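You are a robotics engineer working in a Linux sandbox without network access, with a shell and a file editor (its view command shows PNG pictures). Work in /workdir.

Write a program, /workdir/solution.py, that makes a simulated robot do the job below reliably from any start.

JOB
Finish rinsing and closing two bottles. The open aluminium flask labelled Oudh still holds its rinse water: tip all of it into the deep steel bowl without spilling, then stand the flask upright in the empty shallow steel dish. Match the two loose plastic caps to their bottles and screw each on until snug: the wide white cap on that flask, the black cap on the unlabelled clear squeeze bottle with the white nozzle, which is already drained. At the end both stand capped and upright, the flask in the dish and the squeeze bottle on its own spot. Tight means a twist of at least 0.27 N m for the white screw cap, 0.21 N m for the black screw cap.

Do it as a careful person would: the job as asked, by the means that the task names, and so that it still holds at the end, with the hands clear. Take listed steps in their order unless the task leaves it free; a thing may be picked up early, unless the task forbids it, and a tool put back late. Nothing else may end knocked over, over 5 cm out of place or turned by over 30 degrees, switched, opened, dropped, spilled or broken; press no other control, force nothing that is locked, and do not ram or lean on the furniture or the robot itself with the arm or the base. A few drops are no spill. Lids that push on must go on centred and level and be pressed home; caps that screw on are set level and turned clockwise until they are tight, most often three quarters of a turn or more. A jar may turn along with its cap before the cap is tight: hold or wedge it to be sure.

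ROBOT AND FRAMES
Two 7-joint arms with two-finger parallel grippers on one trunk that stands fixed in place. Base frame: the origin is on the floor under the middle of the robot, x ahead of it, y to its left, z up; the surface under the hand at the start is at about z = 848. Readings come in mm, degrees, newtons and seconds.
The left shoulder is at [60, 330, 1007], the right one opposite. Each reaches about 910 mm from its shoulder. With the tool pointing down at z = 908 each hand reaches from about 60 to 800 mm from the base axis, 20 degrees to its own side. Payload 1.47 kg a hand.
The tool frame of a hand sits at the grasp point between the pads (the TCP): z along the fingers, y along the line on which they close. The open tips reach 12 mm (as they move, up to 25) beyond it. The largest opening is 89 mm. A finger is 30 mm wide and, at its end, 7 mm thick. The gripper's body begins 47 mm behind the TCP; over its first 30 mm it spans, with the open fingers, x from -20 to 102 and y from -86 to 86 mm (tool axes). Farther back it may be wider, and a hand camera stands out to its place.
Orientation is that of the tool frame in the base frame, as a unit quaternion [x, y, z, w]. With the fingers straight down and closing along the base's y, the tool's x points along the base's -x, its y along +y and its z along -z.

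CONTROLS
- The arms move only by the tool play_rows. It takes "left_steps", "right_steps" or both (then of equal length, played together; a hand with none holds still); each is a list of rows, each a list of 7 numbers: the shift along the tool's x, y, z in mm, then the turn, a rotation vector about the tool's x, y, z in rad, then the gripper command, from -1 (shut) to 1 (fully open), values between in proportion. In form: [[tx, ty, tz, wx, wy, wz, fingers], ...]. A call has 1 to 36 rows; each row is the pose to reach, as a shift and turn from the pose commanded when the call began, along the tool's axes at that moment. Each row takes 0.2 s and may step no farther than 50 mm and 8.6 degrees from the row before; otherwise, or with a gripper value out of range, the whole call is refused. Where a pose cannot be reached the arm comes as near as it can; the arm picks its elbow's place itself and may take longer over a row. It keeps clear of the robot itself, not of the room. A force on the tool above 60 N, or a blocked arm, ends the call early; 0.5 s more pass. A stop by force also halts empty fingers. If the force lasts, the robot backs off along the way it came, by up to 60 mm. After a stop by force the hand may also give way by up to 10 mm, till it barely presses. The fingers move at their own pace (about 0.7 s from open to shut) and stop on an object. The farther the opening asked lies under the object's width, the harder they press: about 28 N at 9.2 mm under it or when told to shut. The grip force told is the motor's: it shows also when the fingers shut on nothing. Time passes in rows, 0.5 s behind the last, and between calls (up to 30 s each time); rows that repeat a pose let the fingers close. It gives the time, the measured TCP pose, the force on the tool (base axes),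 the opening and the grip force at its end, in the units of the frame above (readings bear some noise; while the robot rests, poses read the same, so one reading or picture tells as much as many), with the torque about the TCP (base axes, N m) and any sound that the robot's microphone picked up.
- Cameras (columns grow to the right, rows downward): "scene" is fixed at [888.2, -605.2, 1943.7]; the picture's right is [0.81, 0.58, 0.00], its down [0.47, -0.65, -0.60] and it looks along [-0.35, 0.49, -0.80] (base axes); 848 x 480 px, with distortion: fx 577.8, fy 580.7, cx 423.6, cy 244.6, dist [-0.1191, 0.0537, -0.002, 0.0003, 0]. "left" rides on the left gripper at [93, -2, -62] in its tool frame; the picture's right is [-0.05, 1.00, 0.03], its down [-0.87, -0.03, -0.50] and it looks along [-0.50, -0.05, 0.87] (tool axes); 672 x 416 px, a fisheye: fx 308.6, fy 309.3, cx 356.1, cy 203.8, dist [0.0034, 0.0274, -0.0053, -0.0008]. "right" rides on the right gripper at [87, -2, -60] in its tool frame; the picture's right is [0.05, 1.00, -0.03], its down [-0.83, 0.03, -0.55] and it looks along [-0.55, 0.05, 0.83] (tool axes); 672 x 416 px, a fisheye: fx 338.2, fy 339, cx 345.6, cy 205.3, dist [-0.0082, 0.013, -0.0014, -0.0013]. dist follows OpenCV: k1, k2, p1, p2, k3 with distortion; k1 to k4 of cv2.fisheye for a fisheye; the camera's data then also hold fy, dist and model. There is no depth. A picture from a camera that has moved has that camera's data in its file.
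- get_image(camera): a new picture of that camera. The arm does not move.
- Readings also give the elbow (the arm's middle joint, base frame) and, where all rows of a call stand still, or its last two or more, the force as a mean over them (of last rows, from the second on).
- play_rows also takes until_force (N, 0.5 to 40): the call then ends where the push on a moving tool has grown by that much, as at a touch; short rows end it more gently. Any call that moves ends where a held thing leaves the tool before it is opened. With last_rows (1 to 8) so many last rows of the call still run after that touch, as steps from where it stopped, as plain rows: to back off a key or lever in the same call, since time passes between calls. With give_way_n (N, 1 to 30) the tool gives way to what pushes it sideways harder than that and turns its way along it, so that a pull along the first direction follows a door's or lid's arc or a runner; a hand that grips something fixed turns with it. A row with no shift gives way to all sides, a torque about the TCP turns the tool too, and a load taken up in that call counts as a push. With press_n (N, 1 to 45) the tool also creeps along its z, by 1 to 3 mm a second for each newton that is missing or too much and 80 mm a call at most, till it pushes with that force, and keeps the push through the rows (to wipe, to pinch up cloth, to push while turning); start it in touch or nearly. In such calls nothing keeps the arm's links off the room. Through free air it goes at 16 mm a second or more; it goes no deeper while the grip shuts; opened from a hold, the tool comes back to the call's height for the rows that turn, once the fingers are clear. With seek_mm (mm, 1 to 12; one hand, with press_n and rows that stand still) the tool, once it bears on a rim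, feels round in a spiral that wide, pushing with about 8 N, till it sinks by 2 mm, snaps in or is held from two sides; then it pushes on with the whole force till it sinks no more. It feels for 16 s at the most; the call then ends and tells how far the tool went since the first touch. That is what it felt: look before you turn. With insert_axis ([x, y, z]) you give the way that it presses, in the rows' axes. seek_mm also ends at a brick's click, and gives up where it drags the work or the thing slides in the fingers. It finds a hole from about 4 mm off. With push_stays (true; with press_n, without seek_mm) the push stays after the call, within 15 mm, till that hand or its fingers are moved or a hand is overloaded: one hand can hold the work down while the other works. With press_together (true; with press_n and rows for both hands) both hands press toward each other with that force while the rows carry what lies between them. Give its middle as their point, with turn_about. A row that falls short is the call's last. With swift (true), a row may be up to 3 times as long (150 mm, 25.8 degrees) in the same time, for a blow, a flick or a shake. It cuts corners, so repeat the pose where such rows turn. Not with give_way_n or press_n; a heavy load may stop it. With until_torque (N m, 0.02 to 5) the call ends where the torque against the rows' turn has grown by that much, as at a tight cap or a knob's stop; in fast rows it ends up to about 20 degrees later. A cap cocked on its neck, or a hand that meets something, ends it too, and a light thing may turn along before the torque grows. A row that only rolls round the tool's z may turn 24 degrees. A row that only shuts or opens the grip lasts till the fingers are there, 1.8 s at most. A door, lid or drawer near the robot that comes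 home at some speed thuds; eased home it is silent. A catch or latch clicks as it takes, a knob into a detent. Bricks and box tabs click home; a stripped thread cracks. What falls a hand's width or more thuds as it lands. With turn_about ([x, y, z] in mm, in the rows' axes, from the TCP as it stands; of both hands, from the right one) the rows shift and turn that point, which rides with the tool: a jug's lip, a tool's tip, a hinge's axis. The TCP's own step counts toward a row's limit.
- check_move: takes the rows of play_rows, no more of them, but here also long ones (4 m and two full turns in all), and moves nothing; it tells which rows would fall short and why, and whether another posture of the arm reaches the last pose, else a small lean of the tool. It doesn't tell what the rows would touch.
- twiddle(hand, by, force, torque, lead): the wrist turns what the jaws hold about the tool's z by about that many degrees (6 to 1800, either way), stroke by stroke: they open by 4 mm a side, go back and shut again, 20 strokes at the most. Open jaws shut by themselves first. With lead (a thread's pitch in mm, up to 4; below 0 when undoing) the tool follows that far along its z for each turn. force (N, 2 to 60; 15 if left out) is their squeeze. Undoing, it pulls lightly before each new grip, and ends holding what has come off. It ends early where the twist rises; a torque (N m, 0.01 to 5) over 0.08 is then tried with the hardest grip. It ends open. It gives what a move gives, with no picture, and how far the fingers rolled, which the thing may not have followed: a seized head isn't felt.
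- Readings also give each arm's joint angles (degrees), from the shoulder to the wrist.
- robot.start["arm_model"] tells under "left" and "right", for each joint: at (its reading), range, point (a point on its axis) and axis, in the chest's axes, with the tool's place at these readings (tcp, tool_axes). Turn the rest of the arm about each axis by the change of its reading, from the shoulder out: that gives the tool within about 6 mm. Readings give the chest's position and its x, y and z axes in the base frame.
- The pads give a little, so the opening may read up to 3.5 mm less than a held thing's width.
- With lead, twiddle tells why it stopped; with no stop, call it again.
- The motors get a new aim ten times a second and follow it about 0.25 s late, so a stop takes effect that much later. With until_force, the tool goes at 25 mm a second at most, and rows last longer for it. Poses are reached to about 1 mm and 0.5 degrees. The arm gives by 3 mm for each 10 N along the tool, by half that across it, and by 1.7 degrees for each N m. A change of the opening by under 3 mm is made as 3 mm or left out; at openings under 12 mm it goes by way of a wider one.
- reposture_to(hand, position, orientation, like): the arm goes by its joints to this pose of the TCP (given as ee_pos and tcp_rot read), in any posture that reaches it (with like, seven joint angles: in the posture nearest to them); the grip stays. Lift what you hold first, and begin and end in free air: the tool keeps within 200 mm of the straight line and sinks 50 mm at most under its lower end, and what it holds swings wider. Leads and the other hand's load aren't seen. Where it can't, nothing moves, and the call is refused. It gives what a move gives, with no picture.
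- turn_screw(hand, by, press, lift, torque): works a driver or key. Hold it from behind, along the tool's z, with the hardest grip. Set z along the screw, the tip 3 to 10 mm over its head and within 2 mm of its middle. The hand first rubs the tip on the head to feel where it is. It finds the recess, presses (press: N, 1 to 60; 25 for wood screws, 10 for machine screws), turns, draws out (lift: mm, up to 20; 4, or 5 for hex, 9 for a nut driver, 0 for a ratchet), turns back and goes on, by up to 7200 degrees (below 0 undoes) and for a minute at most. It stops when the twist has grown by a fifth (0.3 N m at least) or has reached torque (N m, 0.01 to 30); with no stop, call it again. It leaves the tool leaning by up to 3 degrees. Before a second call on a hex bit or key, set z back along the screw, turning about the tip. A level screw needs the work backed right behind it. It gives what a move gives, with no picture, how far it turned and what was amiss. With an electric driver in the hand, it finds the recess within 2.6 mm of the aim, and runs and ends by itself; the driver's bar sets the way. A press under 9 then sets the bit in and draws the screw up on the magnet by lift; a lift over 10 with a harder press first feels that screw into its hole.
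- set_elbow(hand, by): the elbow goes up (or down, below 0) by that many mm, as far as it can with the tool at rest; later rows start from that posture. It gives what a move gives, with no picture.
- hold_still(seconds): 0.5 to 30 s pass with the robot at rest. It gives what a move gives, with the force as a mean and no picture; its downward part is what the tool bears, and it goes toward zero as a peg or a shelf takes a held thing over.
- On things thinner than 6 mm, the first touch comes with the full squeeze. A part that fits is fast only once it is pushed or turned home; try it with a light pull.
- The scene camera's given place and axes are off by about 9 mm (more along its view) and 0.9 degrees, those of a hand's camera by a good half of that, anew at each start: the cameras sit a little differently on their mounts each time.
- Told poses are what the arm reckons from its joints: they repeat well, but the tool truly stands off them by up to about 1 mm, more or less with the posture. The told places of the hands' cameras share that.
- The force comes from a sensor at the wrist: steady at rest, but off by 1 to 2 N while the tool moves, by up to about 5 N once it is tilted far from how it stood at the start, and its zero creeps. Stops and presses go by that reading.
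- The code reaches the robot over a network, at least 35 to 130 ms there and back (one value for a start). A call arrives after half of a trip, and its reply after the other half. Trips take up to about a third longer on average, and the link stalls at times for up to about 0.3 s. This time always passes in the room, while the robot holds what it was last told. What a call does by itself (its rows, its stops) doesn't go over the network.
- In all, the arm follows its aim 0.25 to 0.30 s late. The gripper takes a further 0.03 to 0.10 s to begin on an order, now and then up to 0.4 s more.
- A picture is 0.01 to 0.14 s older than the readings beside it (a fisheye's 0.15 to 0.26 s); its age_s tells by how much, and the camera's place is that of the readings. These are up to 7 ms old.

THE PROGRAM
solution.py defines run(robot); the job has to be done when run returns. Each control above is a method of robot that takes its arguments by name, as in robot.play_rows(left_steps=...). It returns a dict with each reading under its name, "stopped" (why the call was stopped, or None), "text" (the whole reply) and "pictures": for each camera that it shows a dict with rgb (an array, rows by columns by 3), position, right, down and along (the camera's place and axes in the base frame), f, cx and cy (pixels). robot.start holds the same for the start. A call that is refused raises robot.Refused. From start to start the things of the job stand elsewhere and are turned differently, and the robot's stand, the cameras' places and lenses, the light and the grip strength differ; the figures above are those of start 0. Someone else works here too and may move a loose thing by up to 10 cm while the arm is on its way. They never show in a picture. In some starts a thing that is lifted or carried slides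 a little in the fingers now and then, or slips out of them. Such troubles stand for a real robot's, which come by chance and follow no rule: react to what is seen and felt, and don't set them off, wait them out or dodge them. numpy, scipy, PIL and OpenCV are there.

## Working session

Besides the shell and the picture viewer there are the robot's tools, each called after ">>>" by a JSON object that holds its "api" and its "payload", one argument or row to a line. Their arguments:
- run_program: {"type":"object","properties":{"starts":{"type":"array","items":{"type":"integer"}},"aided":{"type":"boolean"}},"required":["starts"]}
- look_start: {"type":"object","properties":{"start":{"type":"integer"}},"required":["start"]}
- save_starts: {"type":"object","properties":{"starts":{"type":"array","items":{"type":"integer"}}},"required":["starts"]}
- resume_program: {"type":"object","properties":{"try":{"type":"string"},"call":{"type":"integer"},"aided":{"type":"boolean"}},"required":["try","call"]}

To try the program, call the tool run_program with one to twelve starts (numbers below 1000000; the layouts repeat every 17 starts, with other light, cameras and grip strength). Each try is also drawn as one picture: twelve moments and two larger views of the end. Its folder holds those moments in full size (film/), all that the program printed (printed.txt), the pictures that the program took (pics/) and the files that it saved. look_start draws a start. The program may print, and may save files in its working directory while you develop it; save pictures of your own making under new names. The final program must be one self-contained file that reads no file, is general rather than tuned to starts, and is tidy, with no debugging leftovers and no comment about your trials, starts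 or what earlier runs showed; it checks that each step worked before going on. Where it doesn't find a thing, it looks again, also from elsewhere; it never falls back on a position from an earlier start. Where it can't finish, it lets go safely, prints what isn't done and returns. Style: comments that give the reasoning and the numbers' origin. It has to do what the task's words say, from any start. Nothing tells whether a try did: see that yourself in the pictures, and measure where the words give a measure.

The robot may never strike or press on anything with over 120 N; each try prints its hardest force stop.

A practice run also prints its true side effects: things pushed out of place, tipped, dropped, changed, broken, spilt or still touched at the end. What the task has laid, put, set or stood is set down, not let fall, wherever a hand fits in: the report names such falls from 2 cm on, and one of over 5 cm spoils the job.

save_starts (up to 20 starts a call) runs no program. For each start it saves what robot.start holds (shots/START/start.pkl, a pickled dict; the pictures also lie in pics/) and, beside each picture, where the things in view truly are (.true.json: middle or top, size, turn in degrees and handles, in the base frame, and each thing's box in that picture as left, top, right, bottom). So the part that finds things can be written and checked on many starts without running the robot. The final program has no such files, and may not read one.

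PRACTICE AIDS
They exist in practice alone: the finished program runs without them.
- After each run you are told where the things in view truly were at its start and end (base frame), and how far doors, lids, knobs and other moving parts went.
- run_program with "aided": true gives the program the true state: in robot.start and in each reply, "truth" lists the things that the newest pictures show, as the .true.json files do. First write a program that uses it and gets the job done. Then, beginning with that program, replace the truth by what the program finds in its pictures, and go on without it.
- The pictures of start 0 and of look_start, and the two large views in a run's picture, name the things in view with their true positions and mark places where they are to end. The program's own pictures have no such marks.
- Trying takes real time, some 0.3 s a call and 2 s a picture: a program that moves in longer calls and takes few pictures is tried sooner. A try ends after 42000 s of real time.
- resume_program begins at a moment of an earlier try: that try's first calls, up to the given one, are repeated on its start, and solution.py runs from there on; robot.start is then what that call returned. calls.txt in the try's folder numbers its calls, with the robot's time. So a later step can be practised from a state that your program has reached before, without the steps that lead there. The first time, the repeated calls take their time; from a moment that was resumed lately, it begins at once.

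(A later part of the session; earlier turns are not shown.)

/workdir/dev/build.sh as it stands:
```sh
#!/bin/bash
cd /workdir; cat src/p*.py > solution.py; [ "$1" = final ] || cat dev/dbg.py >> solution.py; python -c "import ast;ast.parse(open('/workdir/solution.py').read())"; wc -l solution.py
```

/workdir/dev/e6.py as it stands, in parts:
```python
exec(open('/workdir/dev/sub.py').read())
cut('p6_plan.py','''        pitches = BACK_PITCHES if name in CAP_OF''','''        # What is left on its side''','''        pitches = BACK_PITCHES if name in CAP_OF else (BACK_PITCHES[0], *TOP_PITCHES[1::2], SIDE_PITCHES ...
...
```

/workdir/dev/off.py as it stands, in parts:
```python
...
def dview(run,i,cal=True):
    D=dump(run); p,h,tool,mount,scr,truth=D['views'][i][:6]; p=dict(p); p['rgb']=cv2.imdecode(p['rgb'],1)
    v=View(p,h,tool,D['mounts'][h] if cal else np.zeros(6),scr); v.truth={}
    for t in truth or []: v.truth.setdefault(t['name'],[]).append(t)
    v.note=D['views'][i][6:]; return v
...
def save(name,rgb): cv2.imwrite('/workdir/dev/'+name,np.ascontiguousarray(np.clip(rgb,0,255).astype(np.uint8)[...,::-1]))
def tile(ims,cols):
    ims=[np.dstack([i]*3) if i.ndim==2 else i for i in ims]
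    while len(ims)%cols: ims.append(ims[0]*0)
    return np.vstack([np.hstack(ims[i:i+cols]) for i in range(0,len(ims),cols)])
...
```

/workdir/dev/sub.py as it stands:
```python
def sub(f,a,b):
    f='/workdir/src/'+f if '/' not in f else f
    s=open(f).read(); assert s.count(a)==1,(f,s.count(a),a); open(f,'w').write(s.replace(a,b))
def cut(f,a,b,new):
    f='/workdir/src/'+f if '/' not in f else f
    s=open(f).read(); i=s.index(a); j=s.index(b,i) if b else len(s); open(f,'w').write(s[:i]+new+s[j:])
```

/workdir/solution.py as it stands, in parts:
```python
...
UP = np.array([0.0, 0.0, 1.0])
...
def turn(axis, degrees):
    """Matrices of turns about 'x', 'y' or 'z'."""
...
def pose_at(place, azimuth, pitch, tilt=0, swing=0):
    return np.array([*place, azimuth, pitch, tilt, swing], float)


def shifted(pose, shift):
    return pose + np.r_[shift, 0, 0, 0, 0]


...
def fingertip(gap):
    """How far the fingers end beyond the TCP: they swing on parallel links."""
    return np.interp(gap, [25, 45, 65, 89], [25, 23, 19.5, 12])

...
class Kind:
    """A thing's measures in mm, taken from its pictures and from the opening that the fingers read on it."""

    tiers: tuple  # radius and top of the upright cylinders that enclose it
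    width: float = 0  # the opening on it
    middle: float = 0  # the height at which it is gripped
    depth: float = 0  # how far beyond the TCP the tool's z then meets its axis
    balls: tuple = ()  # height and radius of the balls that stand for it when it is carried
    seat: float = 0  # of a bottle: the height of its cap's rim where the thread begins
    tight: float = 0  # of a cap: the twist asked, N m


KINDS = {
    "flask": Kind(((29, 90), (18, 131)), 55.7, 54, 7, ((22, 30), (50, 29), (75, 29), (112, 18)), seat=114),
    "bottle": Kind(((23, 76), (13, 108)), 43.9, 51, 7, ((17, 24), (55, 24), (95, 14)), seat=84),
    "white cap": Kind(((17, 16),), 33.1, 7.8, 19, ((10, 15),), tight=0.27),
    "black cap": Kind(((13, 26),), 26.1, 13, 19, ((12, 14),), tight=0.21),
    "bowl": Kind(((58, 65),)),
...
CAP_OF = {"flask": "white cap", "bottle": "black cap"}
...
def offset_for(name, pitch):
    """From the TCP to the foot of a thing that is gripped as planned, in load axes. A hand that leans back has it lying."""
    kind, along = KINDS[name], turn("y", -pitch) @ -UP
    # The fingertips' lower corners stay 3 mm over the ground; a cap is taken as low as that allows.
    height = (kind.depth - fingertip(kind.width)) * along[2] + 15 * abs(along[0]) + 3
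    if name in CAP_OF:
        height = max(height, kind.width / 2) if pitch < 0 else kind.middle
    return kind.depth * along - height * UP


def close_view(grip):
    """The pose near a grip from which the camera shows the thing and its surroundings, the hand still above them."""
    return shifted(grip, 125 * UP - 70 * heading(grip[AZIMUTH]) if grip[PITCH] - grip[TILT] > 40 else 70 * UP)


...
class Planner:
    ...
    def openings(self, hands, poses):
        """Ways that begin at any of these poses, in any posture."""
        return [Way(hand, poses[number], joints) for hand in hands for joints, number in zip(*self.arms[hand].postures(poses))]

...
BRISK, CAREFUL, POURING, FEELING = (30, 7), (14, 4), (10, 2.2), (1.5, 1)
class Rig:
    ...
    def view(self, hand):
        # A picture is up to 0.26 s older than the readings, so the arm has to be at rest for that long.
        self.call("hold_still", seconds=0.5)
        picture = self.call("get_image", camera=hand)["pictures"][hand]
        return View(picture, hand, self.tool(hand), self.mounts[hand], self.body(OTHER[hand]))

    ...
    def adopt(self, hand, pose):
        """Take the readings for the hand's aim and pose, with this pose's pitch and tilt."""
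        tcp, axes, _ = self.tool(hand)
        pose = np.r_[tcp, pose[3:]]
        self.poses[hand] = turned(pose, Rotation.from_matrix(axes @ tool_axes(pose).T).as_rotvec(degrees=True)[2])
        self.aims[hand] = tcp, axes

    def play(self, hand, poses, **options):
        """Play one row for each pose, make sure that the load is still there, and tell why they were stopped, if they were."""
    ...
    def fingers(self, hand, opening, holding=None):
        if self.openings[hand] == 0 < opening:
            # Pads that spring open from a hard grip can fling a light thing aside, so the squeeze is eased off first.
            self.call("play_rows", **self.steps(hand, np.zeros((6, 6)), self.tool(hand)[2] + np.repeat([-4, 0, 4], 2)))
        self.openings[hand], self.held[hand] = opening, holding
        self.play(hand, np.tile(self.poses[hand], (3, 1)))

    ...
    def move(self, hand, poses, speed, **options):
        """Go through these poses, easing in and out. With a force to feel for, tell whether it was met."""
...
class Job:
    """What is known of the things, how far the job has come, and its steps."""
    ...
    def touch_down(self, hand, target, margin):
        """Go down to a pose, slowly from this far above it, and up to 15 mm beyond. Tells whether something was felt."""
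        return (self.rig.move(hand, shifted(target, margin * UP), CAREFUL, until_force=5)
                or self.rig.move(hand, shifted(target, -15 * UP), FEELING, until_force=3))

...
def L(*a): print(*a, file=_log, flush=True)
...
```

View /workdir/dev/m.png

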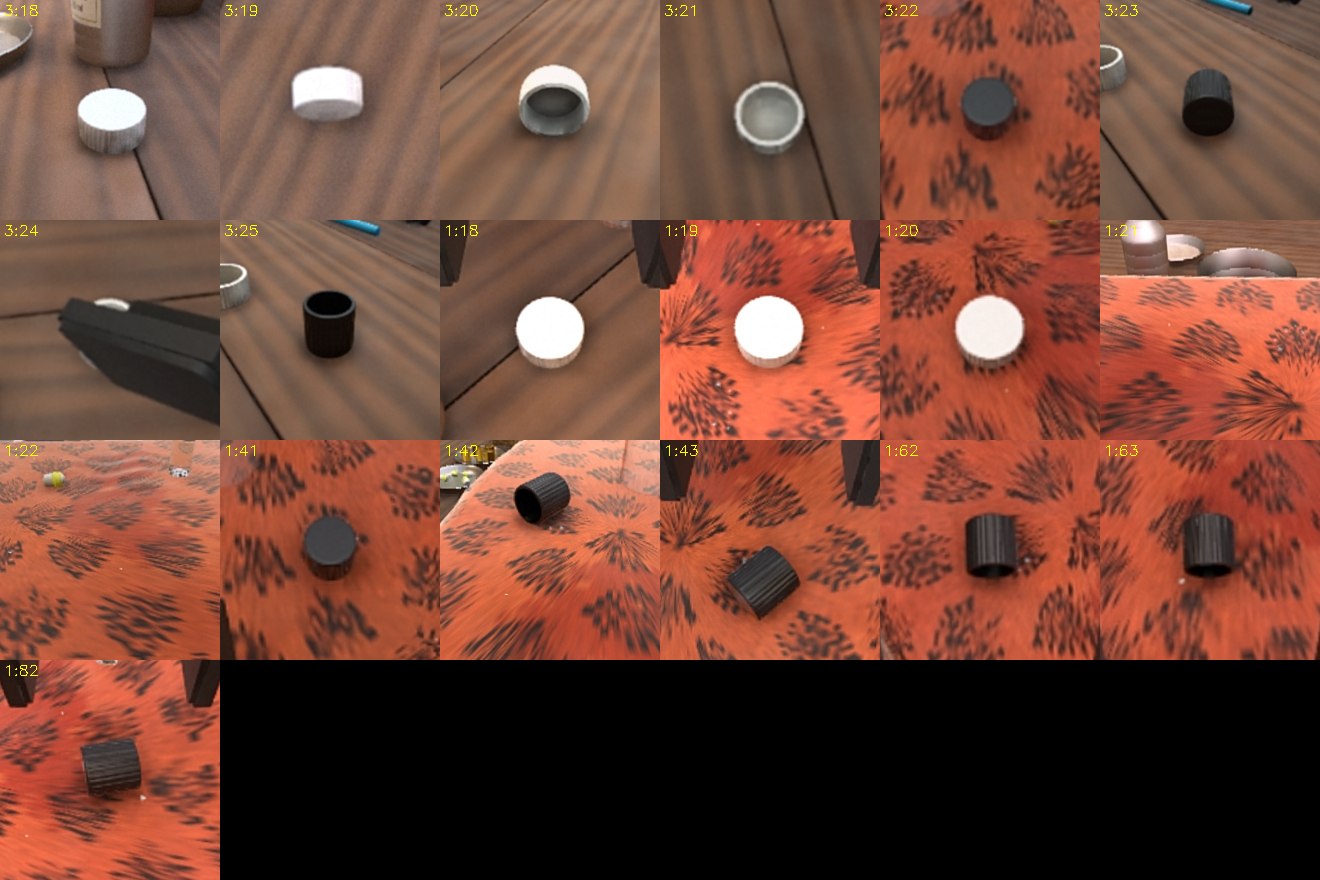

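```bash
cd /workdir; cat > dev/c2.py <<'E'
exec(open('/workdir/dev/off.py').read())
save('m.png',tile([dview('033_start1',i).rgb for i in (21,22,42,43)],2))
E
python dev/c2.py; grep -n "TRUE\|^find white\|^find black\|-> find\|lying" runs/033_start1/log.txt | cut -c1-160 | head -50; ls runs/033_start1
```

```text
60:  -> find [852.2  62.8 709. ]
63:  -> find [705.4 -68.7 709. ]
66:  -> find [741.2  69.5 709. ]
69:  -> find [ 459.9 -185.6  837.2]
70:find white cap . . .
72:        lying [749. 160. 709.] 40 0.57
74:  -> find [749.9 161.2 709. ]
75:find black cap . . .
77:        lying [ 535.  -227.   837.2] 107 0.61
79:  -> find [ 534.7 -226.9  837.2]
148:        lying [511.  -48.  837.2] 5 0.34
162:        lying [488.  -67.  837.2] 5 0.20
232:  -> find [851.8  62.8 709.2]
235:  -> find [705.  -69.  709.2]
238:  -> find [740.8  69.6 709.2]
241:  -> find [ 459.7 -185.5  836.9]
242:find white cap . . .
244:        lying [ 641.  -116.   709.2] -79 0.44
246:  -> find [ 642.2 -116.2  709.2]
247:find black cap . . .
249:        lying [ 535.  -228.   836.9] -77 0.55
251:  -> find [ 534.7 -226.9  836.9]
284:        lying [516.  -97.  836.9] -65 0.55
298:        lying [ 517.  -116.   836.9] -62 0.68
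368:  -> find [851.7  62.8 709.8]
371:  -> find [705.2 -68.9 709.8]
374:  -> find [740.8  69.5 709.8]
377:  -> find [ 459.7 -185.5  837.3]
378:find white cap . . .
380:        lying [ 643.  -114.   709.8] 55 0.45
382:  -> find [ 642.3 -116.3  709.8]
383:find black cap . . .
385:        lying [ 522.  -114.   837.3] 65 0.74
387:  -> find [ 522.  -114.   837.3]
398:        lying [ 522.  -114.   837.3] -120 0.82
420:        lying [481.   -2.  837.3] -76 0.75
482:  -> find [851.6  62.6 709.1]
485:  -> find [705.  -69.1 709.1]
488:  -> find [740.7  69.4 709.1]
491:  -> find [ 459.6 -185.6  837. ]
492:find white cap . . .
494:        lying [ 641.  -116.   709.1] -79 0.43
496:  -> find [ 642.  -116.3  709.1]
497:find black cap . . .
499:        lying [481.  -1. 837.] -81 0.80
501:  -> find [481.  -1. 837.]
521:        lying [481.  -1. 837.] -76 0.73
calls.txt
dump.pkl
film
film.png
log.txt
pics
printed.txt
solution.py
```

View /workdir/dev/m.png

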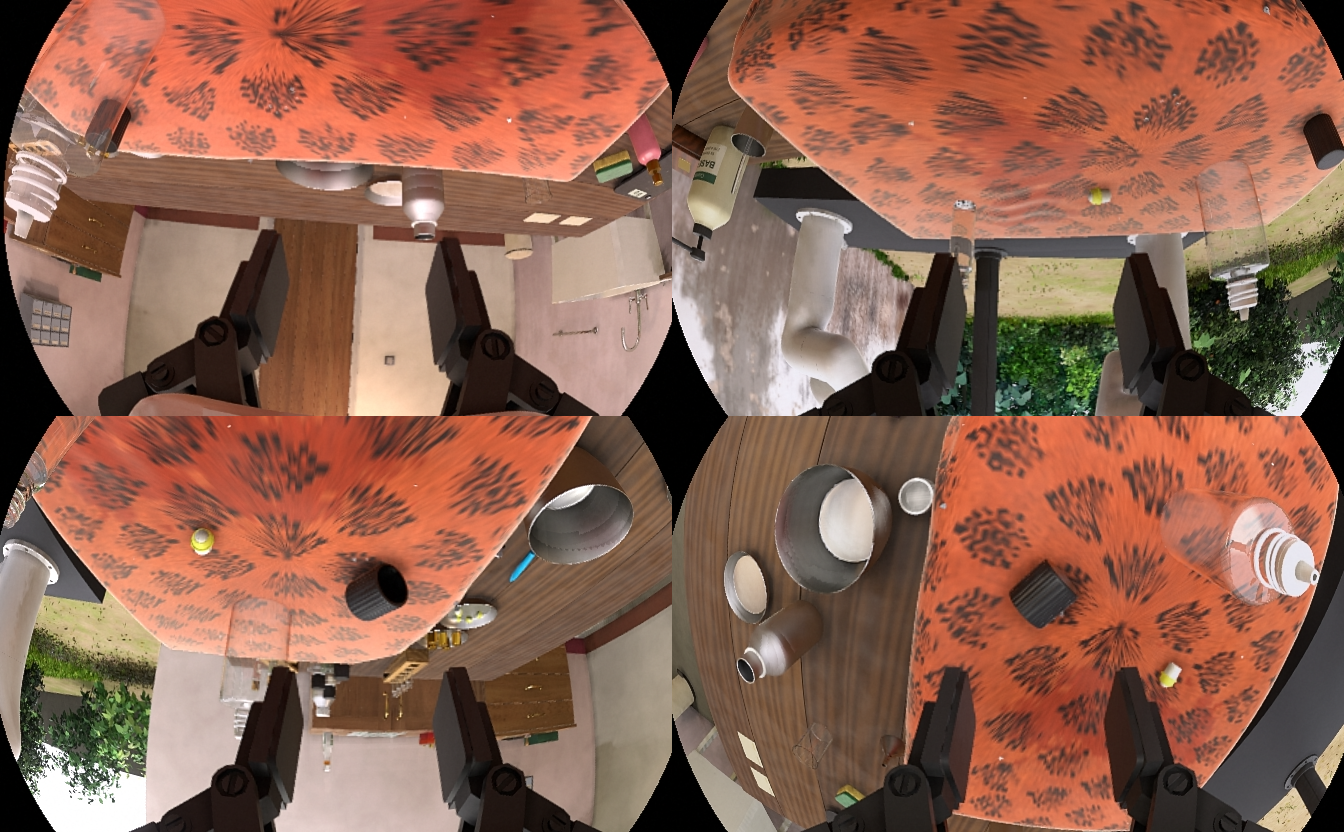

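```bash
cd /workdir; sed -n '118,150p;256,300p' runs/033_start1/log.txt | sed -E 's/  +/ /g; s/, /,/g; s/ q ?\[[^]]*\]//g' | cut -c1-230; ls runs/033_start1/film
```

```text
take Way(left 9.4 grip [510,-56,866,228,58,0,0] | approach [491,40,1087,228,58,0,0] | lift [510,-56,1016,228,58,0,0] | cross [500,-68,1016,192,-32,0,0] | lower [490,-70,869,192,-32,0,0] | leave [490,-70,1087,192,-32,0,0]) white ca
approach Way(left 9.4 grip [510,-56,866,228,58,0,0] | approach [491,40,1087,228,58,0,0] | lift [510,-56,1016,228,58,0,0] | cross [500,-68,1016,192,-32,0,0] | lower [490,-70,869,192,-32,0,0] | leave [490,-70,1087,192,-32,0,0]) whit
 78 t162 repost l [ 490.8 39.6 1087.3] yaw 228.0 F [0.0,0.3,-0.2] T [-0.05,0.08,0.03] g 88.3 
 79 t164 play_r l [ 490.8 39.8 1087.3] yaw 228.1 F [-0.1,0.4,-0.3] T [-0.07,0.08,0.04] g 57.6 
 80 t166 play_r l [556.9 -4.6 990.9] yaw 227.9 F [-0.1,0.3,-0.3] T [-0.07,0.08,0.03] g 57.6 
 81 t167 hold_s l [557. -4.4 991. ] yaw 228.0 F [0.2,0.3,0.1] T [-0.04,0.08,0.0] g 57.6 
 view 20 left
has_moved white cap view20
 refine ['white cap'] [499.6 -68.3 837.2] -> [499.3 -69.1 837.2] 0.99
 -> has_moved True
 83 t170 play_r l [509.9 -57.4 895.3] yaw 228.0 F [0.1,0.4,-0.1] T [-0.05,0.08,0.02] g 57.6 
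touch_down left [510.1 -57.1 865.7 228. 58. 0. 0. ] 7
 84 t172 play_r l [510.1 -57.5 872.8] yaw 228.0 F [0.4,0.2,0.0] T [-0.02,0.09,-0.02] g 57.6 {'until_force': 5} 
 85 t174 play_r l [510.3 -57.4 862.2] yaw 228.0 F [0.5,-0.1,0.8] T [-0.01,0.09,-0.02] g 57.6 {'until_force': 3} stopped in row 11 (left hand): the force on the tool changed by as much as was asked; the commanded pose now l 
 -> touch_down True
 86 t176 play_r l [510.5 -57.3 865.1] yaw 228.0 F [0.1,0.5,-0.2] T [-0.07,0.09,0.03] g 57.6 
 87 t177 play_r l [510.5 -57.3 865.2] yaw 228.1 F [0.0,0.5,-0.2] T [-0.07,0.09,0.03] g 33.2 
 88 t180 play_r l [ 510.2 -56.2 1015.8] yaw 228.0 F [0.0,0.5,-0.6] T [-0.09,0.1,0.03] g 33.2 
 89 t186 play_r l [ 498.9 -68.3 1015. ] yaw 192.0 F [0.1,0.4,0.3] T [-0.05,0.01,0.01] g 33.2 
touch_down left [490.2 -70.1 868.6 192. -32. 0. 0. ] 25
 90 t192 play_r l [489.7 -69.9 892.9] yaw 192.0 F [0.4,0.2,-0.3] T [-0.01,0.01,0.03] g 33.2 {'until_force': 5} 
 91 t196 play_r l [490.7 -69.8 870.5] yaw 192.0 F [0.4,-0.3,0.6] T [0.01,-0.03,0.05] g 33.2 {'until_force': 3} stopped in row 20 (left hand): the force on the tool changed by as much as was asked; the commanded pose now l 
 -> touch_down True
let_go left white cap
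 92 t199 play_r l [490.6 -69.8 870.3] yaw 191.9 F [0.2,-0.1,0.4] T [0.02,0.02,0.05] g 37.6 {'heard': 'thud'}
 93 t200 play_r l [490.6 -69.7 870.4] yaw 192.0 F [0.1,-0.2,0.8] T [0.01,0.04,0.05] g 57.6 
 94 t202 play_r l [489.6 -69.3 940.4] yaw 192.0 F [0.4,-0.2,0.0] T [0.03,0.02,0.05] g 57.6 
 95 t203 hold_s l [489.6 -69.3 940.1] yaw 192.0 F [0.2,0.0,0.1] T [0.01,0.0,0.04] g 57.6 
 view 21 left
has_moved white cap view21
 lying [511. -48. 837.2] 5 0.34
 -> has_moved True
 97 t205 play_r l [ 490. -69.7 1087.4] yaw 192.0 F [0.3,-0.2,0.5] T [0.02,0.05,0.06] g 57.6 
 162 t329 repost r [ 561.1 -308.8 1087. ] yaw 108.0 F [0.3,0.5,0.3] T [-0.07,0.03,0.05] g 88.7 
 163 t331 play_r r [ 561.2 -308.8 1086.9] yaw 108.0 F [0.6,0.7,0.0] T [-0.06,0.08,0.1] g 50.0 
 164 t332 play_r r [ 561.1 -308.2 990.7] yaw 108.0 F [0.5,0.4,0.3] T [-0.07,0.05,0.09] g 50.0 
 165 t334 hold_s r [ 561.2 -308.6 991.5] yaw 108.0 F [0.3,0.8,0.2] T [-0.08,0.03,0.07] g 50.0 
 view 41 right
has_moved black cap view41
 refine ['black cap'] [ 534.7 -226.9 836.9] -> [ 534.7 -227.7 836.9] 0.82
 -> has_moved True
 167 t336 play_r r [ 539.6 -243.2 896. ] yaw 108.0 F [0.2,0.5,0.2] T [-0.06,0.03,0.05] g 50.0 
touch_down right [ 539.7 -243. 865.8 108. 58. 0. 0. ] 7
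 168 t338 play_r r [ 539.6 -242.8 872.7] yaw 108.0 F [0.2,0.9,0.3] T [-0.12,0.03,0.08] g 50.0 {'until_force': 5} 
 169 t341 play_r r [ 539.4 -242.7 862.9] yaw 108.1 F [0.2,0.6,1.3] T [-0.15,0.04,0.08] g 50.0 {'until_force': 3} stopped in row 10 (right hand): the force on the tool changed by as much as was asked; the commanded pose now 
 -> touch_down True
 170 t342 play_r r [ 539.3 -242.7 866.1] yaw 108.1 F [0.1,0.6,0.1] T [-0.07,0.02,0.04] g 50.0 
 171 t344 play_r r [ 539.3 -242.7 866.1] yaw 108.1 F [0.4,0.8,0.4] T [-0.11,0.04,0.09] g 26.0 
 172 t348 play_r r [ 540.3 -242.4 1095.9] yaw 108.1 F [0.5,1.0,-0.1] T [-0.06,0.08,0.11] g 26.0 
 173 t354 play_r r [ 501.1 -67.7 1095.7] yaw 108.0 F [0.0,0.6,0.4] T [-0.02,0.03,-0.01] g 26.0 
touch_down right [496.9 -58.4 869. 108. -32. 0. 0. ] 25
 174 t362 play_r r [497.5 -58.7 893.1] yaw 108.0 F [-0.5,0.9,0.4] T [-0.06,-0.03,0.03] g 26.0 {'until_force': 5} 
 175 t367 play_r r [497.4 -58.8 867.5] yaw 108.0 F [0.2,1.0,0.5] T [-0.08,0.0,0.0] g 26.0 {'until_force': 3} stopped in row 21 (right hand): the force on the tool changed by as much as was asked; the commanded pose now 
 -> touch_down True
let_go right black cap
 176 t370 play_r r [497.3 -58.9 867.4] yaw 108.0 F [-0.1,1.0,0.3] T [-0.08,0.01,-0.01] g 30.4 
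 177 t371 play_r r [497.3 -58.9 867.4] yaw 108.0 F [0.1,0.9,0.2] T [-0.09,0.04,-0.02] g 50.4 
 178 t373 play_r r [497.7 -58.9 937.6] yaw 108.0 F [-0.4,0.7,-0.1] T [-0.09,-0.05,0.03] g 50.4 
 179 t374 hold_s r [497.8 -59.1 937.3] yaw 107.9 F [-0.3,0.7,-0.1] T [-0.08,-0.02,0.02] g 50.4 
 view 42 right
has_moved black cap view42
 lying [516. -97. 836.9] -65 0.55
 -> has_moved True
 181 t376 play_r r [ 497.7 -59. 1086.6] yaw 108.1 F [0.1,1.1,-0.2] T [-0.16,0.03,-0.03] g 50.4 
 182 t378 repost r [ 299.5 -399.7 1150.5] yaw -0.3 F [-0.2,0.7,0.1] T [-0.09,-0.01,0.0] g 50.4 
 183 t380 play_r r [ 299.6 -399.7 1150.3] yaw 0.2 F [-0.1,0.5,0.2] T [-0.06,0.01,0.01] g 88.7 
turn_over black cap
take Way(right 8.8 grip [514,-93,867,-65,12,0,0] | approach [514,-93,1087,-65,12,0,0] | lift [514,-93,1017,-65,12,0,0] | cross [500,-68,1017,43,12,0,0] | lower [497,-71,867,43,12,0,0] | leave [497,-71,1087,43,12,0,0]) black cap
approach Way(right 8.8 grip [514,-93,867,-65,12,0,0] | approach [514,-93,1087,-65,12,0,0] | lift [514,-93,1017,-65,12,0,0] | cross [500,-68,1017,43,12,0,0] | lower [497,-71,867,43,12,0,0] | leave [497,-71,1087,43,12,0,0]) black ca
 184 t386 repost r [ 514.2 -92.3 1087.3] yaw -65.1 F [-0.2,1.1,0.2] T [-0.14,-0.01,0.01] g 88.7 
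 185 t387 play_r r [ 514.4 -93.3 1087.2] yaw -65.1 F [-0.3,0.9,0.1] T [-0.12,-0.02,0.0] g 50.0 
 186 t389 play_r r [513.9 -93.8 937.4] yaw -65.1 F [-0.4,0.8,0.4] T [-0.1,-0.03,0.01] g 50.0 
 187 t390 hold_s r [513.8 -93.6 937.8] yaw -65.1 F [-0.6,0.7,0.5] T [-0.08,-0.06,0.01] g 50.0 
 view 43 right
has_moved black cap view43
 lying [ 517. -116. 836.9] -62 0.68
 -> has_moved True
TROUBLE the black cap stands 19 mm from where it was
00_0s.png
01_24s.png
02_48s.png
03_70s.png
04_125s.png
05_162s.png
06_208s.png
07_260s.png
08_348s.png
09_430s.png
10_557s.png
11_678s.png
```

```bash
cd /workdir; sed -n '88,95p' runs/033_start1/calls.txt | cut -c1-200
cat > dev/st2.py <<'E'

def _run(robot):
    job = Job(robot); rig = job.rig; h = "left"
    rig.openings[h] = 0; rig.adopt(h, pose_at((0, 0, 0), 192, -32))
    rig.move(h, shifted(rig.poses[h], 2 * UP), CAREFUL)
    rig.view(h)
    rig.fingers(h, 57)
    rig.view(h)
    rig.move(h, close_view(rig.poses[h]), CAREFUL)
    rig.view(h)
E
dev/build.sh; cat dev/st2.py >> solution.py
```

```text
88 180.3 s play_rows
89 186.3 s play_rows
90 191.9 s play_rows
91 196.3 s play_rows
92 198.8 s play_rows
93 200.0 s play_rows
94 202.2 s play_rows
95 203.2 s hold_still
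1781 solution.py
```

>>> {"api": "resume_program", "payload": {
  "try": "033_start1",
  "call": 91,
  "aided": true
}}

```text
start 1: the program ran to its end; ended at 207 s after 10 calls; force stops 0; side effects: none; picture: runs/034_start1/film.png
truly, at the start (base frame, mm): aluminium flask middle [740.0, 70.0, 769.0], turned 97.0 degrees; steel wash bowl middle [705.0, -69.0, 741.0], turned -71.0 degrees; steel drip dish middle [852.0, 63.0, 717.0], turned 97.0 degrees; plain plastic bottle middle [459.0, -185.0, 884.0], turned 97.0 degrees; white nozzle middle [459.0, -185.0, 930.0], turned 97.0 degrees; roll-on bottle middle [386.0, -3.0, 871.0], turned 97.0 degrees; roller plug middle [423.0, -99.0, 844.0], turned -37.0 degrees; black screw cap middle [534.0, -227.0, 851.0], turned 97.0 degrees; oil pump middle [331.0, 408.0, 897.0], slid to -0.0 (shut 0.0, open 13.0); glass stirring rod middle [382.0, 271.0, 767.0], turned 131.0 degrees; atomiser button middle [523.0, 314.0, 806.0], slid to -0.0 (shut 0.0, open 6.0); steel tumbler middle [392.0, 260.0, 743.0], turned 131.0 degrees
truly, at the end (base frame, mm): aluminium flask middle [740.0, 70.0, 769.0], turned 97.0 degrees; steel wash bowl middle [705.0, -69.0, 741.0], turned -71.0 degrees; steel drip dish middle [852.0, 63.0, 717.0], turned 97.0 degrees; plain plastic bottle middle [459.0, -185.0, 884.0], turned 97.0 degrees; white screw cap middle [524.0, -41.0, 846.0], turned 65.0 degrees; white nozzle middle [459.0, -185.0, 930.0], turned 97.0 degrees; roller plug middle [423.0, -99.0, 844.0], turned -37.0 degrees; roll-on bottle middle [386.0, -3.0, 871.0], turned 97.0 degrees; black screw cap middle [534.0, -227.0, 851.0], turned 97.0 degrees; syringe plunger middle [701.0,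 -221.0, 717.0], slid to -0.0 (shut 0.0, open 58.0); syringe middle [701.0, -239.0, 717.0], turned 91.0 degrees; small steel funnel middle [588.0, 201.0, 728.0], turned 106.0 degrees; felt pen middle [771.0, -220.0, 712.0], turned -165.0 degrees; glass stirring rod middle [382.0, 271.0, 767.0], turned 131.0 degrees; steel tumbler middle [392.0, 260.0, 743.0], turned 131.0 degrees; atomiser button middle [523.0, 314.0, 806.0], slid to -0.0 (shut 0.0, open 6.0)
truly, parts that move: oil pump slides from 0 (shut) to 13 (open) mm: -0 at the start, -0 to -0 on the way, -0 at the end; atomiser button slides from 0 (shut) to 6 (open) mm: -0 at the start, -0 to -0 on the way, -0 at the end; kitchen scale tare button slides from 0 (shut) to 2 (open) mm: -0 at the start, -0 to -0 on the way, -0 at the end; gift case lid turns from 0 (shut) to 105 (open) degrees: -0 at the start, -0 to -0 on the way, -0 at the end; syringe plunger slides from 0 (shut) to 58 (open) mm: -0 at the start, -0 to -0 on the way, -0 at the end
robot 207 s, cpu 0 s, 112 MB
```

```bash
cd /workdir; cat runs/034_start1/log.txt | sed -E 's/  +/ /g; s/, /,/g; s/ q ?\[[^]]*\]//g' | cut -c1-200; cat > dev/c2.py <<'E'
exec(open('/workdir/dev/off.py').read())
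save('m.png',tile([dview('034_start1',i).rgb for i in (0,1,2)],2))
E
python dev/c2.py
```

```text
 1 t198 play_r l [490.2 -69.6 872.7] yaw 192.0 F [0.3,-0.4,0.3] T [0.04,0.04,0.07] g 33.2 
 2 t199 hold_s l [490.3 -69.6 872.6] yaw 192.0 F [0.0,-0.2,0.2] T [0.03,0.0,0.05] g 33.2 
 TRUE aluminium flask [740.0,70.0,769.0] foot [708.0,831.0] yaw 97.0 tilt 0
 TRUE steel wash bowl [705.0,-69.0,741.0] foot [708.0,773.0] yaw -71.0 tilt 0
 TRUE steel drip dish [852.0,63.0,717.0] foot [708.0,725.0] yaw 97.0 tilt 0
 TRUE plain plastic bottle [459.0,-185.0,884.0] foot [838.0,929.0] yaw 97.0 tilt 0
 TRUE white screw cap [509.0,-66.0,857.0] foot [833.0,880.0] yaw 102.0 tilt 90
 TRUE black screw cap [534.0,-227.0,851.0] foot [838.0,864.0] yaw 97.0 tilt 0
 view 0 left
 4 t201 play_r l [490.3 -69.6 872.7] yaw 192.0 F [0.2,-0.3,0.5] T [0.04,0.03,0.06] g 37.6 
 5 t202 play_r l [490.3 -69.6 872.7] yaw 192.0 F [-0.1,-0.4,0.3] T [0.05,-0.02,0.06] g 56.4 
 6 t204 hold_s l [490.3 -69.6 872.7] yaw 192.0 F [0.0,-0.3,0.5] T [0.04,0.0,0.06] g 56.4 
 TRUE white screw cap [524.0,-41.0,846.0] foot [838.0,854.0] yaw 65.0 tilt 180
 view 1 left
 8 t206 play_r l [489.8 -70. 942.4] yaw 192.0 F [0.0,-0.1,0.4] T [0.02,0.01,0.04] g 56.4 
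 9 t207 hold_s l [490. -69.9 942.4] yaw 192.0 F [0.1,-0.1,0.5] T [0.01,0.02,0.04] g 56.4 
 view 2 left
```

View /workdir/dev/m.png

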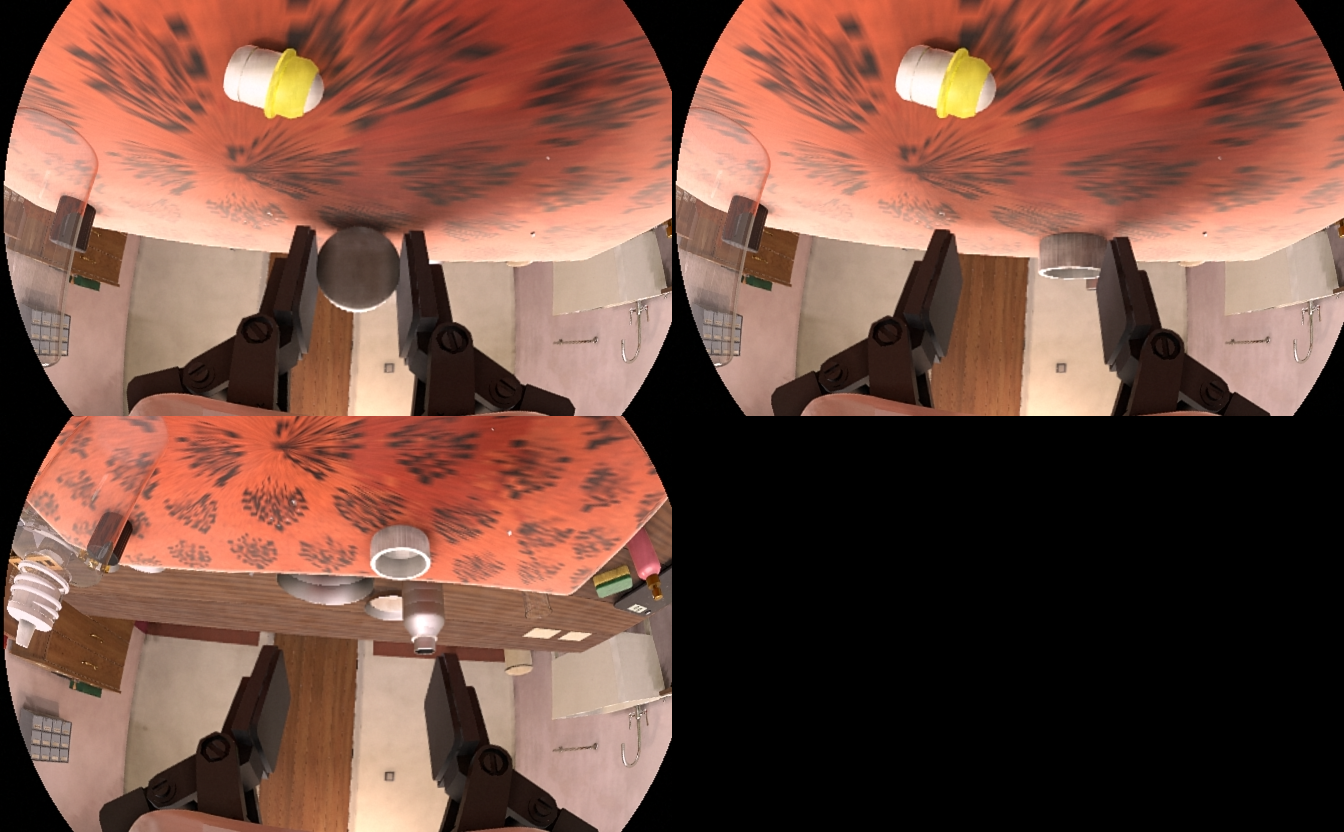

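```bash
cd /workdir; cat > dev/st2.py <<'E'

def _run(robot):
    job = Job(robot); rig = job.rig; h = "left"
    rig.openings[h] = 0; rig.adopt(h, pose_at((0, 0, 0), 192, -32))
    rig.view(h)
    for g in (24, 27.5, 31, 34.5, 38):
        rig.openings[h] = g; rig.play(h, np.tile(rig.poses[h], (3, 1))); L("force", g, rig.state["left_gripper_force"])
        rig.view(h)
E
dev/build.sh; cat dev/st2.py >> solution.py
```

```text
1781 solution.py
```

>>> {"api": "resume_program", "payload": {
  "try": "033_start1",
  "call": 91,
  "aided": true
}}

```text
start 1: the program ran to its end; ended at 210 s after 17 calls; force stops 0; side effects: none; picture: runs/035_start1/film.png
truly, at the start (base frame, mm): aluminium flask middle [740.0, 70.0, 769.0], turned 97.0 degrees; steel wash bowl middle [705.0, -69.0, 741.0], turned -71.0 degrees; steel drip dish middle [852.0, 63.0, 717.0], turned 97.0 degrees; plain plastic bottle middle [459.0, -185.0, 884.0], turned 97.0 degrees; white nozzle middle [459.0, -185.0, 930.0], turned 97.0 degrees; roll-on bottle middle [386.0, -3.0, 871.0], turned 97.0 degrees; roller plug middle [423.0, -99.0, 844.0], turned -37.0 degrees; black screw cap middle [534.0, -227.0, 851.0], turned 97.0 degrees; oil pump middle [331.0, 408.0, 897.0], slid to -0.0 (shut 0.0, open 13.0); glass stirring rod middle [382.0, 271.0, 767.0], turned 131.0 degrees; atomiser button middle [523.0, 314.0, 806.0], slid to -0.0 (shut 0.0, open 6.0); steel tumbler middle [392.0, 260.0, 743.0], turned 131.0 degrees
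truly, at the end (base frame, mm): aluminium flask middle [740.0, 70.0, 769.0], turned 97.0 degrees; steel wash bowl middle [705.0, -69.0, 741.0], turned -71.0 degrees; steel drip dish middle [852.0, 63.0, 717.0], turned 97.0 degrees; plain plastic bottle middle [459.0, -185.0, 884.0], turned 97.0 degrees; white screw cap middle [549.0, -73.0, 854.0], turned 140.0 degrees; roller plug middle [423.0, -99.0, 844.0], turned -37.0 degrees; roll-on bottle middle [386.0, -3.0, 871.0], turned 97.0 degrees; white nozzle middle [459.0, -185.0, 930.0], turned 97.0 degrees; black screw cap middle [534.0, -227.0, 851.0], turned 97.0 degrees; syringe plunger middle [701.0, -221.0, 717.0], slid to -0.0 (shut 0.0, open 58.0); syringe middle [701.0, -239.0, 717.0], turned 91.0 degrees; small steel funnel middle [588.0, 201.0, 728.0], turned 106.0 degrees; felt pen middle [771.0, -220.0, 712.0], turned -165.0 degrees; steel tumbler middle [392.0, 260.0, 743.0], turned 131.0 degrees; glass stirring rod middle [382.0, 271.0, 767.0], turned 131.0 degrees; atomiser button middle [523.0, 314.0, 806.0], slid to -0.0 (shut 0.0, open 6.0)
truly, parts that move: oil pump slides from 0 (shut) to 13 (open) mm: -0 at the start, -0 to -0 on the way, -0 at the end; atomiser button slides from 0 (shut) to 6 (open) mm: -0 at the start, -0 to -0 on the way, -0 at the end; syringe plunger slides from 0 (shut) to 58 (open) mm: -0 at the start, -0 to -0 on the way, -0 at the end
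robot 210 s, cpu 0 s, 114 MB
```

```bash
cd /workdir; cat runs/035_start1/log.txt | grep -v "hold_s\|view" | sed -E 's/  +/ /g; s/, /,/g; s/ q ?\[[^]]*\]//g' | cut -c1-200
```

```text
 TRUE aluminium flask [740.0,70.0,769.0] foot [708.0,831.0] yaw 97.0 tilt 0
 TRUE steel wash bowl [705.0,-69.0,741.0] foot [708.0,773.0] yaw -71.0 tilt 0
 TRUE steel drip dish [852.0,63.0,717.0] foot [708.0,725.0] yaw 97.0 tilt 0
 TRUE plain plastic bottle [459.0,-185.0,884.0] foot [838.0,929.0] yaw 97.0 tilt 0
 TRUE white screw cap [509.0,-66.0,855.0] foot [831.0,878.0] yaw 102.0 tilt 90
 TRUE black screw cap [534.0,-227.0,851.0] foot [838.0,864.0] yaw 97.0 tilt 0
 3 t199 play_r l [490.6 -69.7 870.7] yaw 192.0 F [0.3,-0.1,0.9] T [0.02,0.03,0.06] g 33.2 
force 24 27.6
 6 t201 play_r l [490.6 -69.8 870.7] yaw 192.0 F [0.3,-0.3,0.7] T [0.03,0.05,0.07] g 33.2 
force 27.5 17.7
 9 t203 play_r l [490.6 -69.8 870.7] yaw 192.0 F [0.1,-0.4,0.6] T [0.04,0.03,0.07] g 33.2 
force 31 17.8
 12 t206 play_r l [490.6 -69.8 870.7] yaw 192.0 F [0.1,-0.4,0.7] T [0.05,0.04,0.08] g 34.4 
force 34.5 0.1
 TRUE white screw cap [549.0,-73.0,854.0] foot [836.0,873.0] yaw 140.0 tilt 89
 15 t209 play_r l [490.6 -69.8 870.7] yaw 192.0 F [0.3,-0.5,0.6] T [0.05,0.05,0.08] g 37.6 
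force 38 0.0
```

```bash
cd /workdir; python - <<'E'
exec(open('dev/sub.py').read())
sub('p5_arm.py','''    # The fingertips' lower corners stay 3 mm over the ground; a cap is taken as low as that allows.
    height = (kind.depth - fingertip(kind.width)) * along[2] + 15 * abs(along[0]) + 3
    if name in CAP_OF:
        height = max(height, kind.width / 2) if pitch < 0 else kind.middle
    return kind.depth * along - height * UP
''','''    # The tool's z meets the thing's axis this far beyond the TCP: mid-pad, or at the tips when they come down on a cap.
    depth = 7 if name in CAP_OF or pitch > 40 else 19
    # The fingertips' lower corners stay 3 mm over the ground; a cap is taken as low as that allows.
    height = (depth - fingertip(kind.width)) * along[2] + 15 * abs(along[0]) + 3
    if name in CAP_OF:
        height = max(height, kind.width / 2) if pitch < 0 else kind.middle
    return depth * along - height * UP
''')
sub('p5_arm.py','''    depth: float = 0  # how far beyond the TCP the tool's z then meets its axis
''','')
sub('p5_arm.py','55.7, 54, 7, (','55.7, 54, (')
sub('p5_arm.py','43.9, 51, 7, (','43.9, 51, (')
sub('p5_arm.py','33.1, 7.8, 19, (','33.1, 7.8, (')
sub('p5_arm.py','26.1, 13, 19, (','26.1, 13, (')
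E
grep -n "\.depth" src/*
cat > dev/st2.py <<'E'

def _run(robot):
    job = Job(robot); rig = job.rig; h = "left"; name = "white cap"
    rig.openings[h] = 57; rig.adopt(h, pose_at((0, 0, 0), 228, 58))
    foot = np.array([499.3, -69.1, 837.2])
    at = lambda az, p: pose_at(foot - turn("z", az) @ offset_for(name, p), az, p)
    g = at(228, 58)
    rig.move(h, shifted(g, 30 * UP), CAREFUL); job.touch_down(h, g, 7); rig.move(h, shifted(rig.poses[h], 3 * UP), CAREFUL)
    rig.fingers(h, 0, holding=name); rig.view(h)
    rig.move(h, shifted(g, 150 * UP), CAREFUL); e = at(192, -32)
    rig.move(h, shifted(e, 150 * UP), CAREFUL); job.touch_down(h, e, 25); rig.view(h)
    rig.fingers(h, 57); rig.view(h)
E
dev/build.sh; cat dev/st2.py >> solution.py
```

```text
src/p6_plan.py:41:    height = (kind.depth - fingertip(kind.width)) * along[2] + 15 * abs(along[0]) + 3
src/p6_plan.py:44:    return kind.depth * along - height * UP
1781 solution.pyTraceback (most recent call last):
  File "<stdin>", line 2, in <module>
  File "<string>", line 3, in sub
AssertionError: ('/workdir/src/p5_arm.py', 0, "    # The fingertips' lower corners stay 3 mm over the ground; a cap is taken as low as that allows.\n    height = (kind.depth - fingertip(kind.width)) * along[2] + 15 * abs(along[0]) + 3\n    if name in CAP_OF:\n        height = max(height, kind.width / 2) if pitch < 0 else kind.middle\n    return kind.depth * along - height * UP\n")
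```

>>> {"api": "resume_program", "payload": {
  "try": "033_start1",
  "call": 82,
  "aided": true
}}

```text
start 1: the program ran to its end; ended at 203 s after 17 calls; force stops 0; side effects: none; picture: runs/036_start1/film.png
truly, at the start (base frame, mm): aluminium flask middle [740.0, 70.0, 769.0], turned 97.0 degrees; steel wash bowl middle [705.0, -69.0, 741.0], turned -71.0 degrees; steel drip dish middle [852.0, 63.0, 717.0], turned 97.0 degrees; plain plastic bottle middle [459.0, -185.0, 884.0], turned 97.0 degrees; white nozzle middle [459.0, -185.0, 930.0], turned 97.0 degrees; roll-on bottle middle [386.0, -3.0, 871.0], turned 97.0 degrees; roller plug middle [423.0, -99.0, 844.0], turned -37.0 degrees; black screw cap middle [534.0, -227.0, 851.0], turned 97.0 degrees; oil pump middle [331.0, 408.0, 897.0], slid to -0.0 (shut 0.0, open 13.0); glass stirring rod middle [382.0, 271.0, 767.0], turned 131.0 degrees; atomiser button middle [523.0, 314.0, 806.0], slid to -0.0 (shut 0.0, open 6.0); steel tumbler middle [392.0, 260.0, 743.0], turned 131.0 degrees
truly, at the end (base frame, mm): aluminium flask middle [740.0, 70.0, 769.0], turned 97.0 degrees; steel wash bowl middle [705.0, -69.0, 741.0], turned -71.0 degrees; steel drip dish middle [852.0, 63.0, 717.0], turned 97.0 degrees; plain plastic bottle middle [459.0, -185.0, 884.0], turned 97.0 degrees; white screw cap middle [506.0, -70.0, 846.0], turned 152.0 degrees; roller plug middle [423.0, -99.0, 844.0], turned -37.0 degrees; roll-on bottle middle [386.0, -3.0, 871.0], turned 97.0 degrees; white nozzle middle [459.0, -185.0, 930.0], turned 97.0 degrees; black screw cap middle [534.0, -227.0, 851.0], turned 97.0 degrees; syringe plunger middle [701.0, -221.0, 717.0],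 slid to -0.0 (shut 0.0, open 58.0); syringe middle [701.0, -239.0, 717.0], turned 91.0 degrees; small steel funnel middle [588.0, 201.0, 728.0], turned 106.0 degrees; felt pen middle [771.0, -220.0, 712.0], turned -165.0 degrees; steel tumbler middle [392.0, 260.0, 743.0], turned 131.0 degrees; glass stirring rod middle [382.0, 271.0, 767.0], turned 131.0 degrees; atomiser button middle [523.0, 314.0, 806.0], slid to -0.0 (shut 0.0, open 6.0)
truly, parts that move: oil pump slides from 0 (shut) to 13 (open) mm: -0 at the start, -0 to -0 on the way, -0 at the end; atomiser button slides from 0 (shut) to 6 (open) mm: -0 at the start, -0 to -0 on the way, -0 at the end; kitchen scale tare button slides from 0 (shut) to 2 (open) mm: -0 at the start, -0 to -0 on the way, -0 at the end; gift case lid turns from 0 (shut) to 105 (open) degrees: -0 at the start, -0 to -0 on the way, -0 at the end; syringe plunger slides from 0 (shut) to 58 (open) mm: -0 at the start, -0 to -0 on the way, -0 at the end
robot 203 s, cpu 0 s, 113 MB
```

```bash
cd /workdir; cat runs/036_start1/log.txt | grep -v "hold_s\|view\|TRUE [asbp]" | sed -E 's/  +/ /g; s/, /,/g; s/ q ?\[[^]]*\]//g' | cut -c1-150
```

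```text
 1 t170 play_r l [509.9 -57. 894.4] yaw 228.1 F [0.1,0.4,0.0] T [-0.04,0.07,0.02] g 57.6 
touch_down left [510.1 -57.1 865.7 228. 58. 0. 0. ] 7
 2 t172 play_r l [510.5 -56.5 872. ] yaw 228.1 F [0.2,0.3,0.0] T [-0.03,0.08,0.01] g 57.6 {'until_force': 5} 
 3 t174 play_r l [510.8 -56.3 862.4] yaw 228.1 F [-0.3,0.4,0.7] T [-0.04,0.03,0.04] g 57.6 {'until_force': 3} stopped in row 10 (left hand): the force
 -> touch_down True
 4 t175 play_r l [510.9 -56.5 864.6] yaw 228.0 F [0.1,0.6,0.0] T [-0.06,0.07,0.03] g 57.6 
 5 t177 play_r l [510.9 -56.4 865. ] yaw 228.0 F [-0.2,0.3,-0.1] T [-0.05,0.06,0.03] g 33.2 
 TRUE white screw cap [500.0,-69.0,846.0] foot [838.0,854.0] yaw 97.0 tilt 0
 8 t181 play_r l [ 509.8 -57.2 1015.5] yaw 228.1 F [0.0,0.4,0.0] T [-0.04,0.07,0.02] g 33.2 
 9 t187 play_r l [ 489. -70.9 1018.4] yaw 191.9 F [0.0,0.1,0.1] T [-0.02,-0.01,0.03] g 33.2 
touch_down left [489.5 -71.2 868.7 192. -32. 0. 0. ] 25
 10 t193 play_r l [489.2 -70.9 893.1] yaw 192.0 F [0.4,-0.3,0.5] T [0.03,0.06,0.07] g 33.2 {'until_force': 5} 
 11 t197 play_r l [489.2 -71.4 871.3] yaw 192.0 F [0.5,-0.5,0.5] T [0.04,-0.01,0.07] g 33.2 {'until_force': 3} stopped in row 19 (left hand): the forc
 -> touch_down True
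 TRUE white screw cap [508.0,-67.0,855.0] foot [831.0,878.0] yaw 102.0 tilt 90
 14 t201 play_r l [489.1 -71.5 871.4] yaw 192.0 F [0.3,-0.3,0.3] T [0.04,0.01,0.06] g 37.6 
 15 t202 play_r l [489.1 -71.5 871.3] yaw 192.0 F [0.2,-0.3,0.1] T [0.05,0.01,0.07] g 56.4 
 TRUE white screw cap [506.0,-70.0,846.0] foot [838.0,854.0] yaw 152.0 tilt 180
```

```bash
cd /workdir; python - <<'E'
exec(open('dev/sub.py').read())
F='p6_plan.py'
sub(F,'''    # The fingertips' lower corners stay 3 mm over the ground; a cap is taken as low as that allows.
    height = (kind.depth - fingertip(kind.width)) * along[2] + 15 * abs(along[0]) + 3
    if name in CAP_OF:
        height = max(height, kind.width / 2) if pitch < 0 else kind.middle
    return kind.depth * along - height * UP
''','''    # The tool's z meets the thing's axis this far beyond the TCP: mid-pad, or at the tips when they come down on a cap.
    depth = 7 if name in CAP_OF or pitch > 40 else 19
    # The fingertips' lower corners stay 3 mm over the ground; a cap is taken as low as that allows.
    height = (depth - fingertip(kind.width)) * along[2] + 15 * abs(along[0]) + 3
    if name in CAP_OF:
        height = max(height, kind.width / 2) if pitch < 0 else kind.middle
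    return depth * along - height * UP
''')
sub(F,'''    depth: float = 0  # how far beyond the TCP the tool's z then meets its axis
''','')
sub(F,'55.7, 54, 7, (','55.7, 54, (')
sub(F,'43.9, 51, 7, (','43.9, 51, (')
sub(F,'33.1, 7.8, 19, (','33.1, 7.8, (')
sub(F,'26.1, 13, 19, (','26.1, 13, (')
E
grep -n "\.depth" src/*; dev/build.sh; cat dev/st2.py >> solution.py
```

```text
1782 solution.py
```

>>> {"api": "resume_program", "payload": {
  "try": "033_start1",
  "call": 82,
  "aided": true
}}

```text
start 1: the program ran to its end; ended at 203 s after 17 calls; force stops 0; side effects: none; picture: runs/037_start1/film.png
truly, at the start (base frame, mm): aluminium flask middle [740.0, 70.0, 769.0], turned 97.0 degrees; steel wash bowl middle [705.0, -69.0, 741.0], turned -71.0 degrees; steel drip dish middle [852.0, 63.0, 717.0], turned 97.0 degrees; plain plastic bottle middle [459.0, -185.0, 884.0], turned 97.0 degrees; white nozzle middle [459.0, -185.0, 930.0], turned 97.0 degrees; roll-on bottle middle [386.0, -3.0, 871.0], turned 97.0 degrees; roller plug middle [423.0, -99.0, 844.0], turned -37.0 degrees; black screw cap middle [534.0, -227.0, 851.0], turned 97.0 degrees; oil pump middle [331.0, 408.0, 897.0], slid to -0.0 (shut 0.0, open 13.0); glass stirring rod middle [382.0, 271.0, 767.0], turned 131.0 degrees; atomiser button middle [523.0, 314.0, 806.0], slid to -0.0 (shut 0.0, open 6.0); steel tumbler middle [392.0, 260.0, 743.0], turned 131.0 degrees
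truly, at the end (base frame, mm): aluminium flask middle [740.0, 70.0, 769.0], turned 97.0 degrees; steel wash bowl middle [705.0, -69.0, 741.0], turned -71.0 degrees; steel drip dish middle [852.0, 63.0, 717.0], turned 97.0 degrees; plain plastic bottle middle [459.0, -185.0, 884.0], turned 97.0 degrees; white screw cap middle [507.0, -67.0, 846.0], turned -178.0 degrees; roller plug middle [423.0, -99.0, 844.0], turned -37.0 degrees; roll-on bottle middle [386.0, -3.0, 871.0], turned 97.0 degrees; white nozzle middle [459.0, -185.0, 930.0], turned 97.0 degrees; black screw cap middle [534.0, -227.0, 851.0], turned 97.0 degrees; syringe plunger middle [701.0, -221.0, 717.0], slid to -0.0 (shut 0.0, open 58.0); syringe middle [701.0, -239.0, 717.0], turned 91.0 degrees; small steel funnel middle [588.0, 201.0, 728.0], turned 106.0 degrees; felt pen middle [771.0, -220.0, 712.0], turned -165.0 degrees; steel tumbler middle [392.0, 260.0, 743.0], turned 131.0 degrees; glass stirring rod middle [382.0, 271.0, 767.0], turned 131.0 degrees; atomiser button middle [523.0, 314.0, 806.0], slid to -0.0 (shut 0.0, open 6.0)
truly, parts that move: oil pump slides from 0 (shut) to 13 (open) mm: -0 at the start, -0 to -0 on the way, -0 at the end; atomiser button slides from 0 (shut) to 6 (open) mm: -0 at the start, -0 to -0 on the way, -0 at the end; syringe plunger slides from 0 (shut) to 58 (open) mm: -0 at the start, -0 to -0 on the way, -0 at the end
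robot 203 s, cpu 0 s, 114 MB
```

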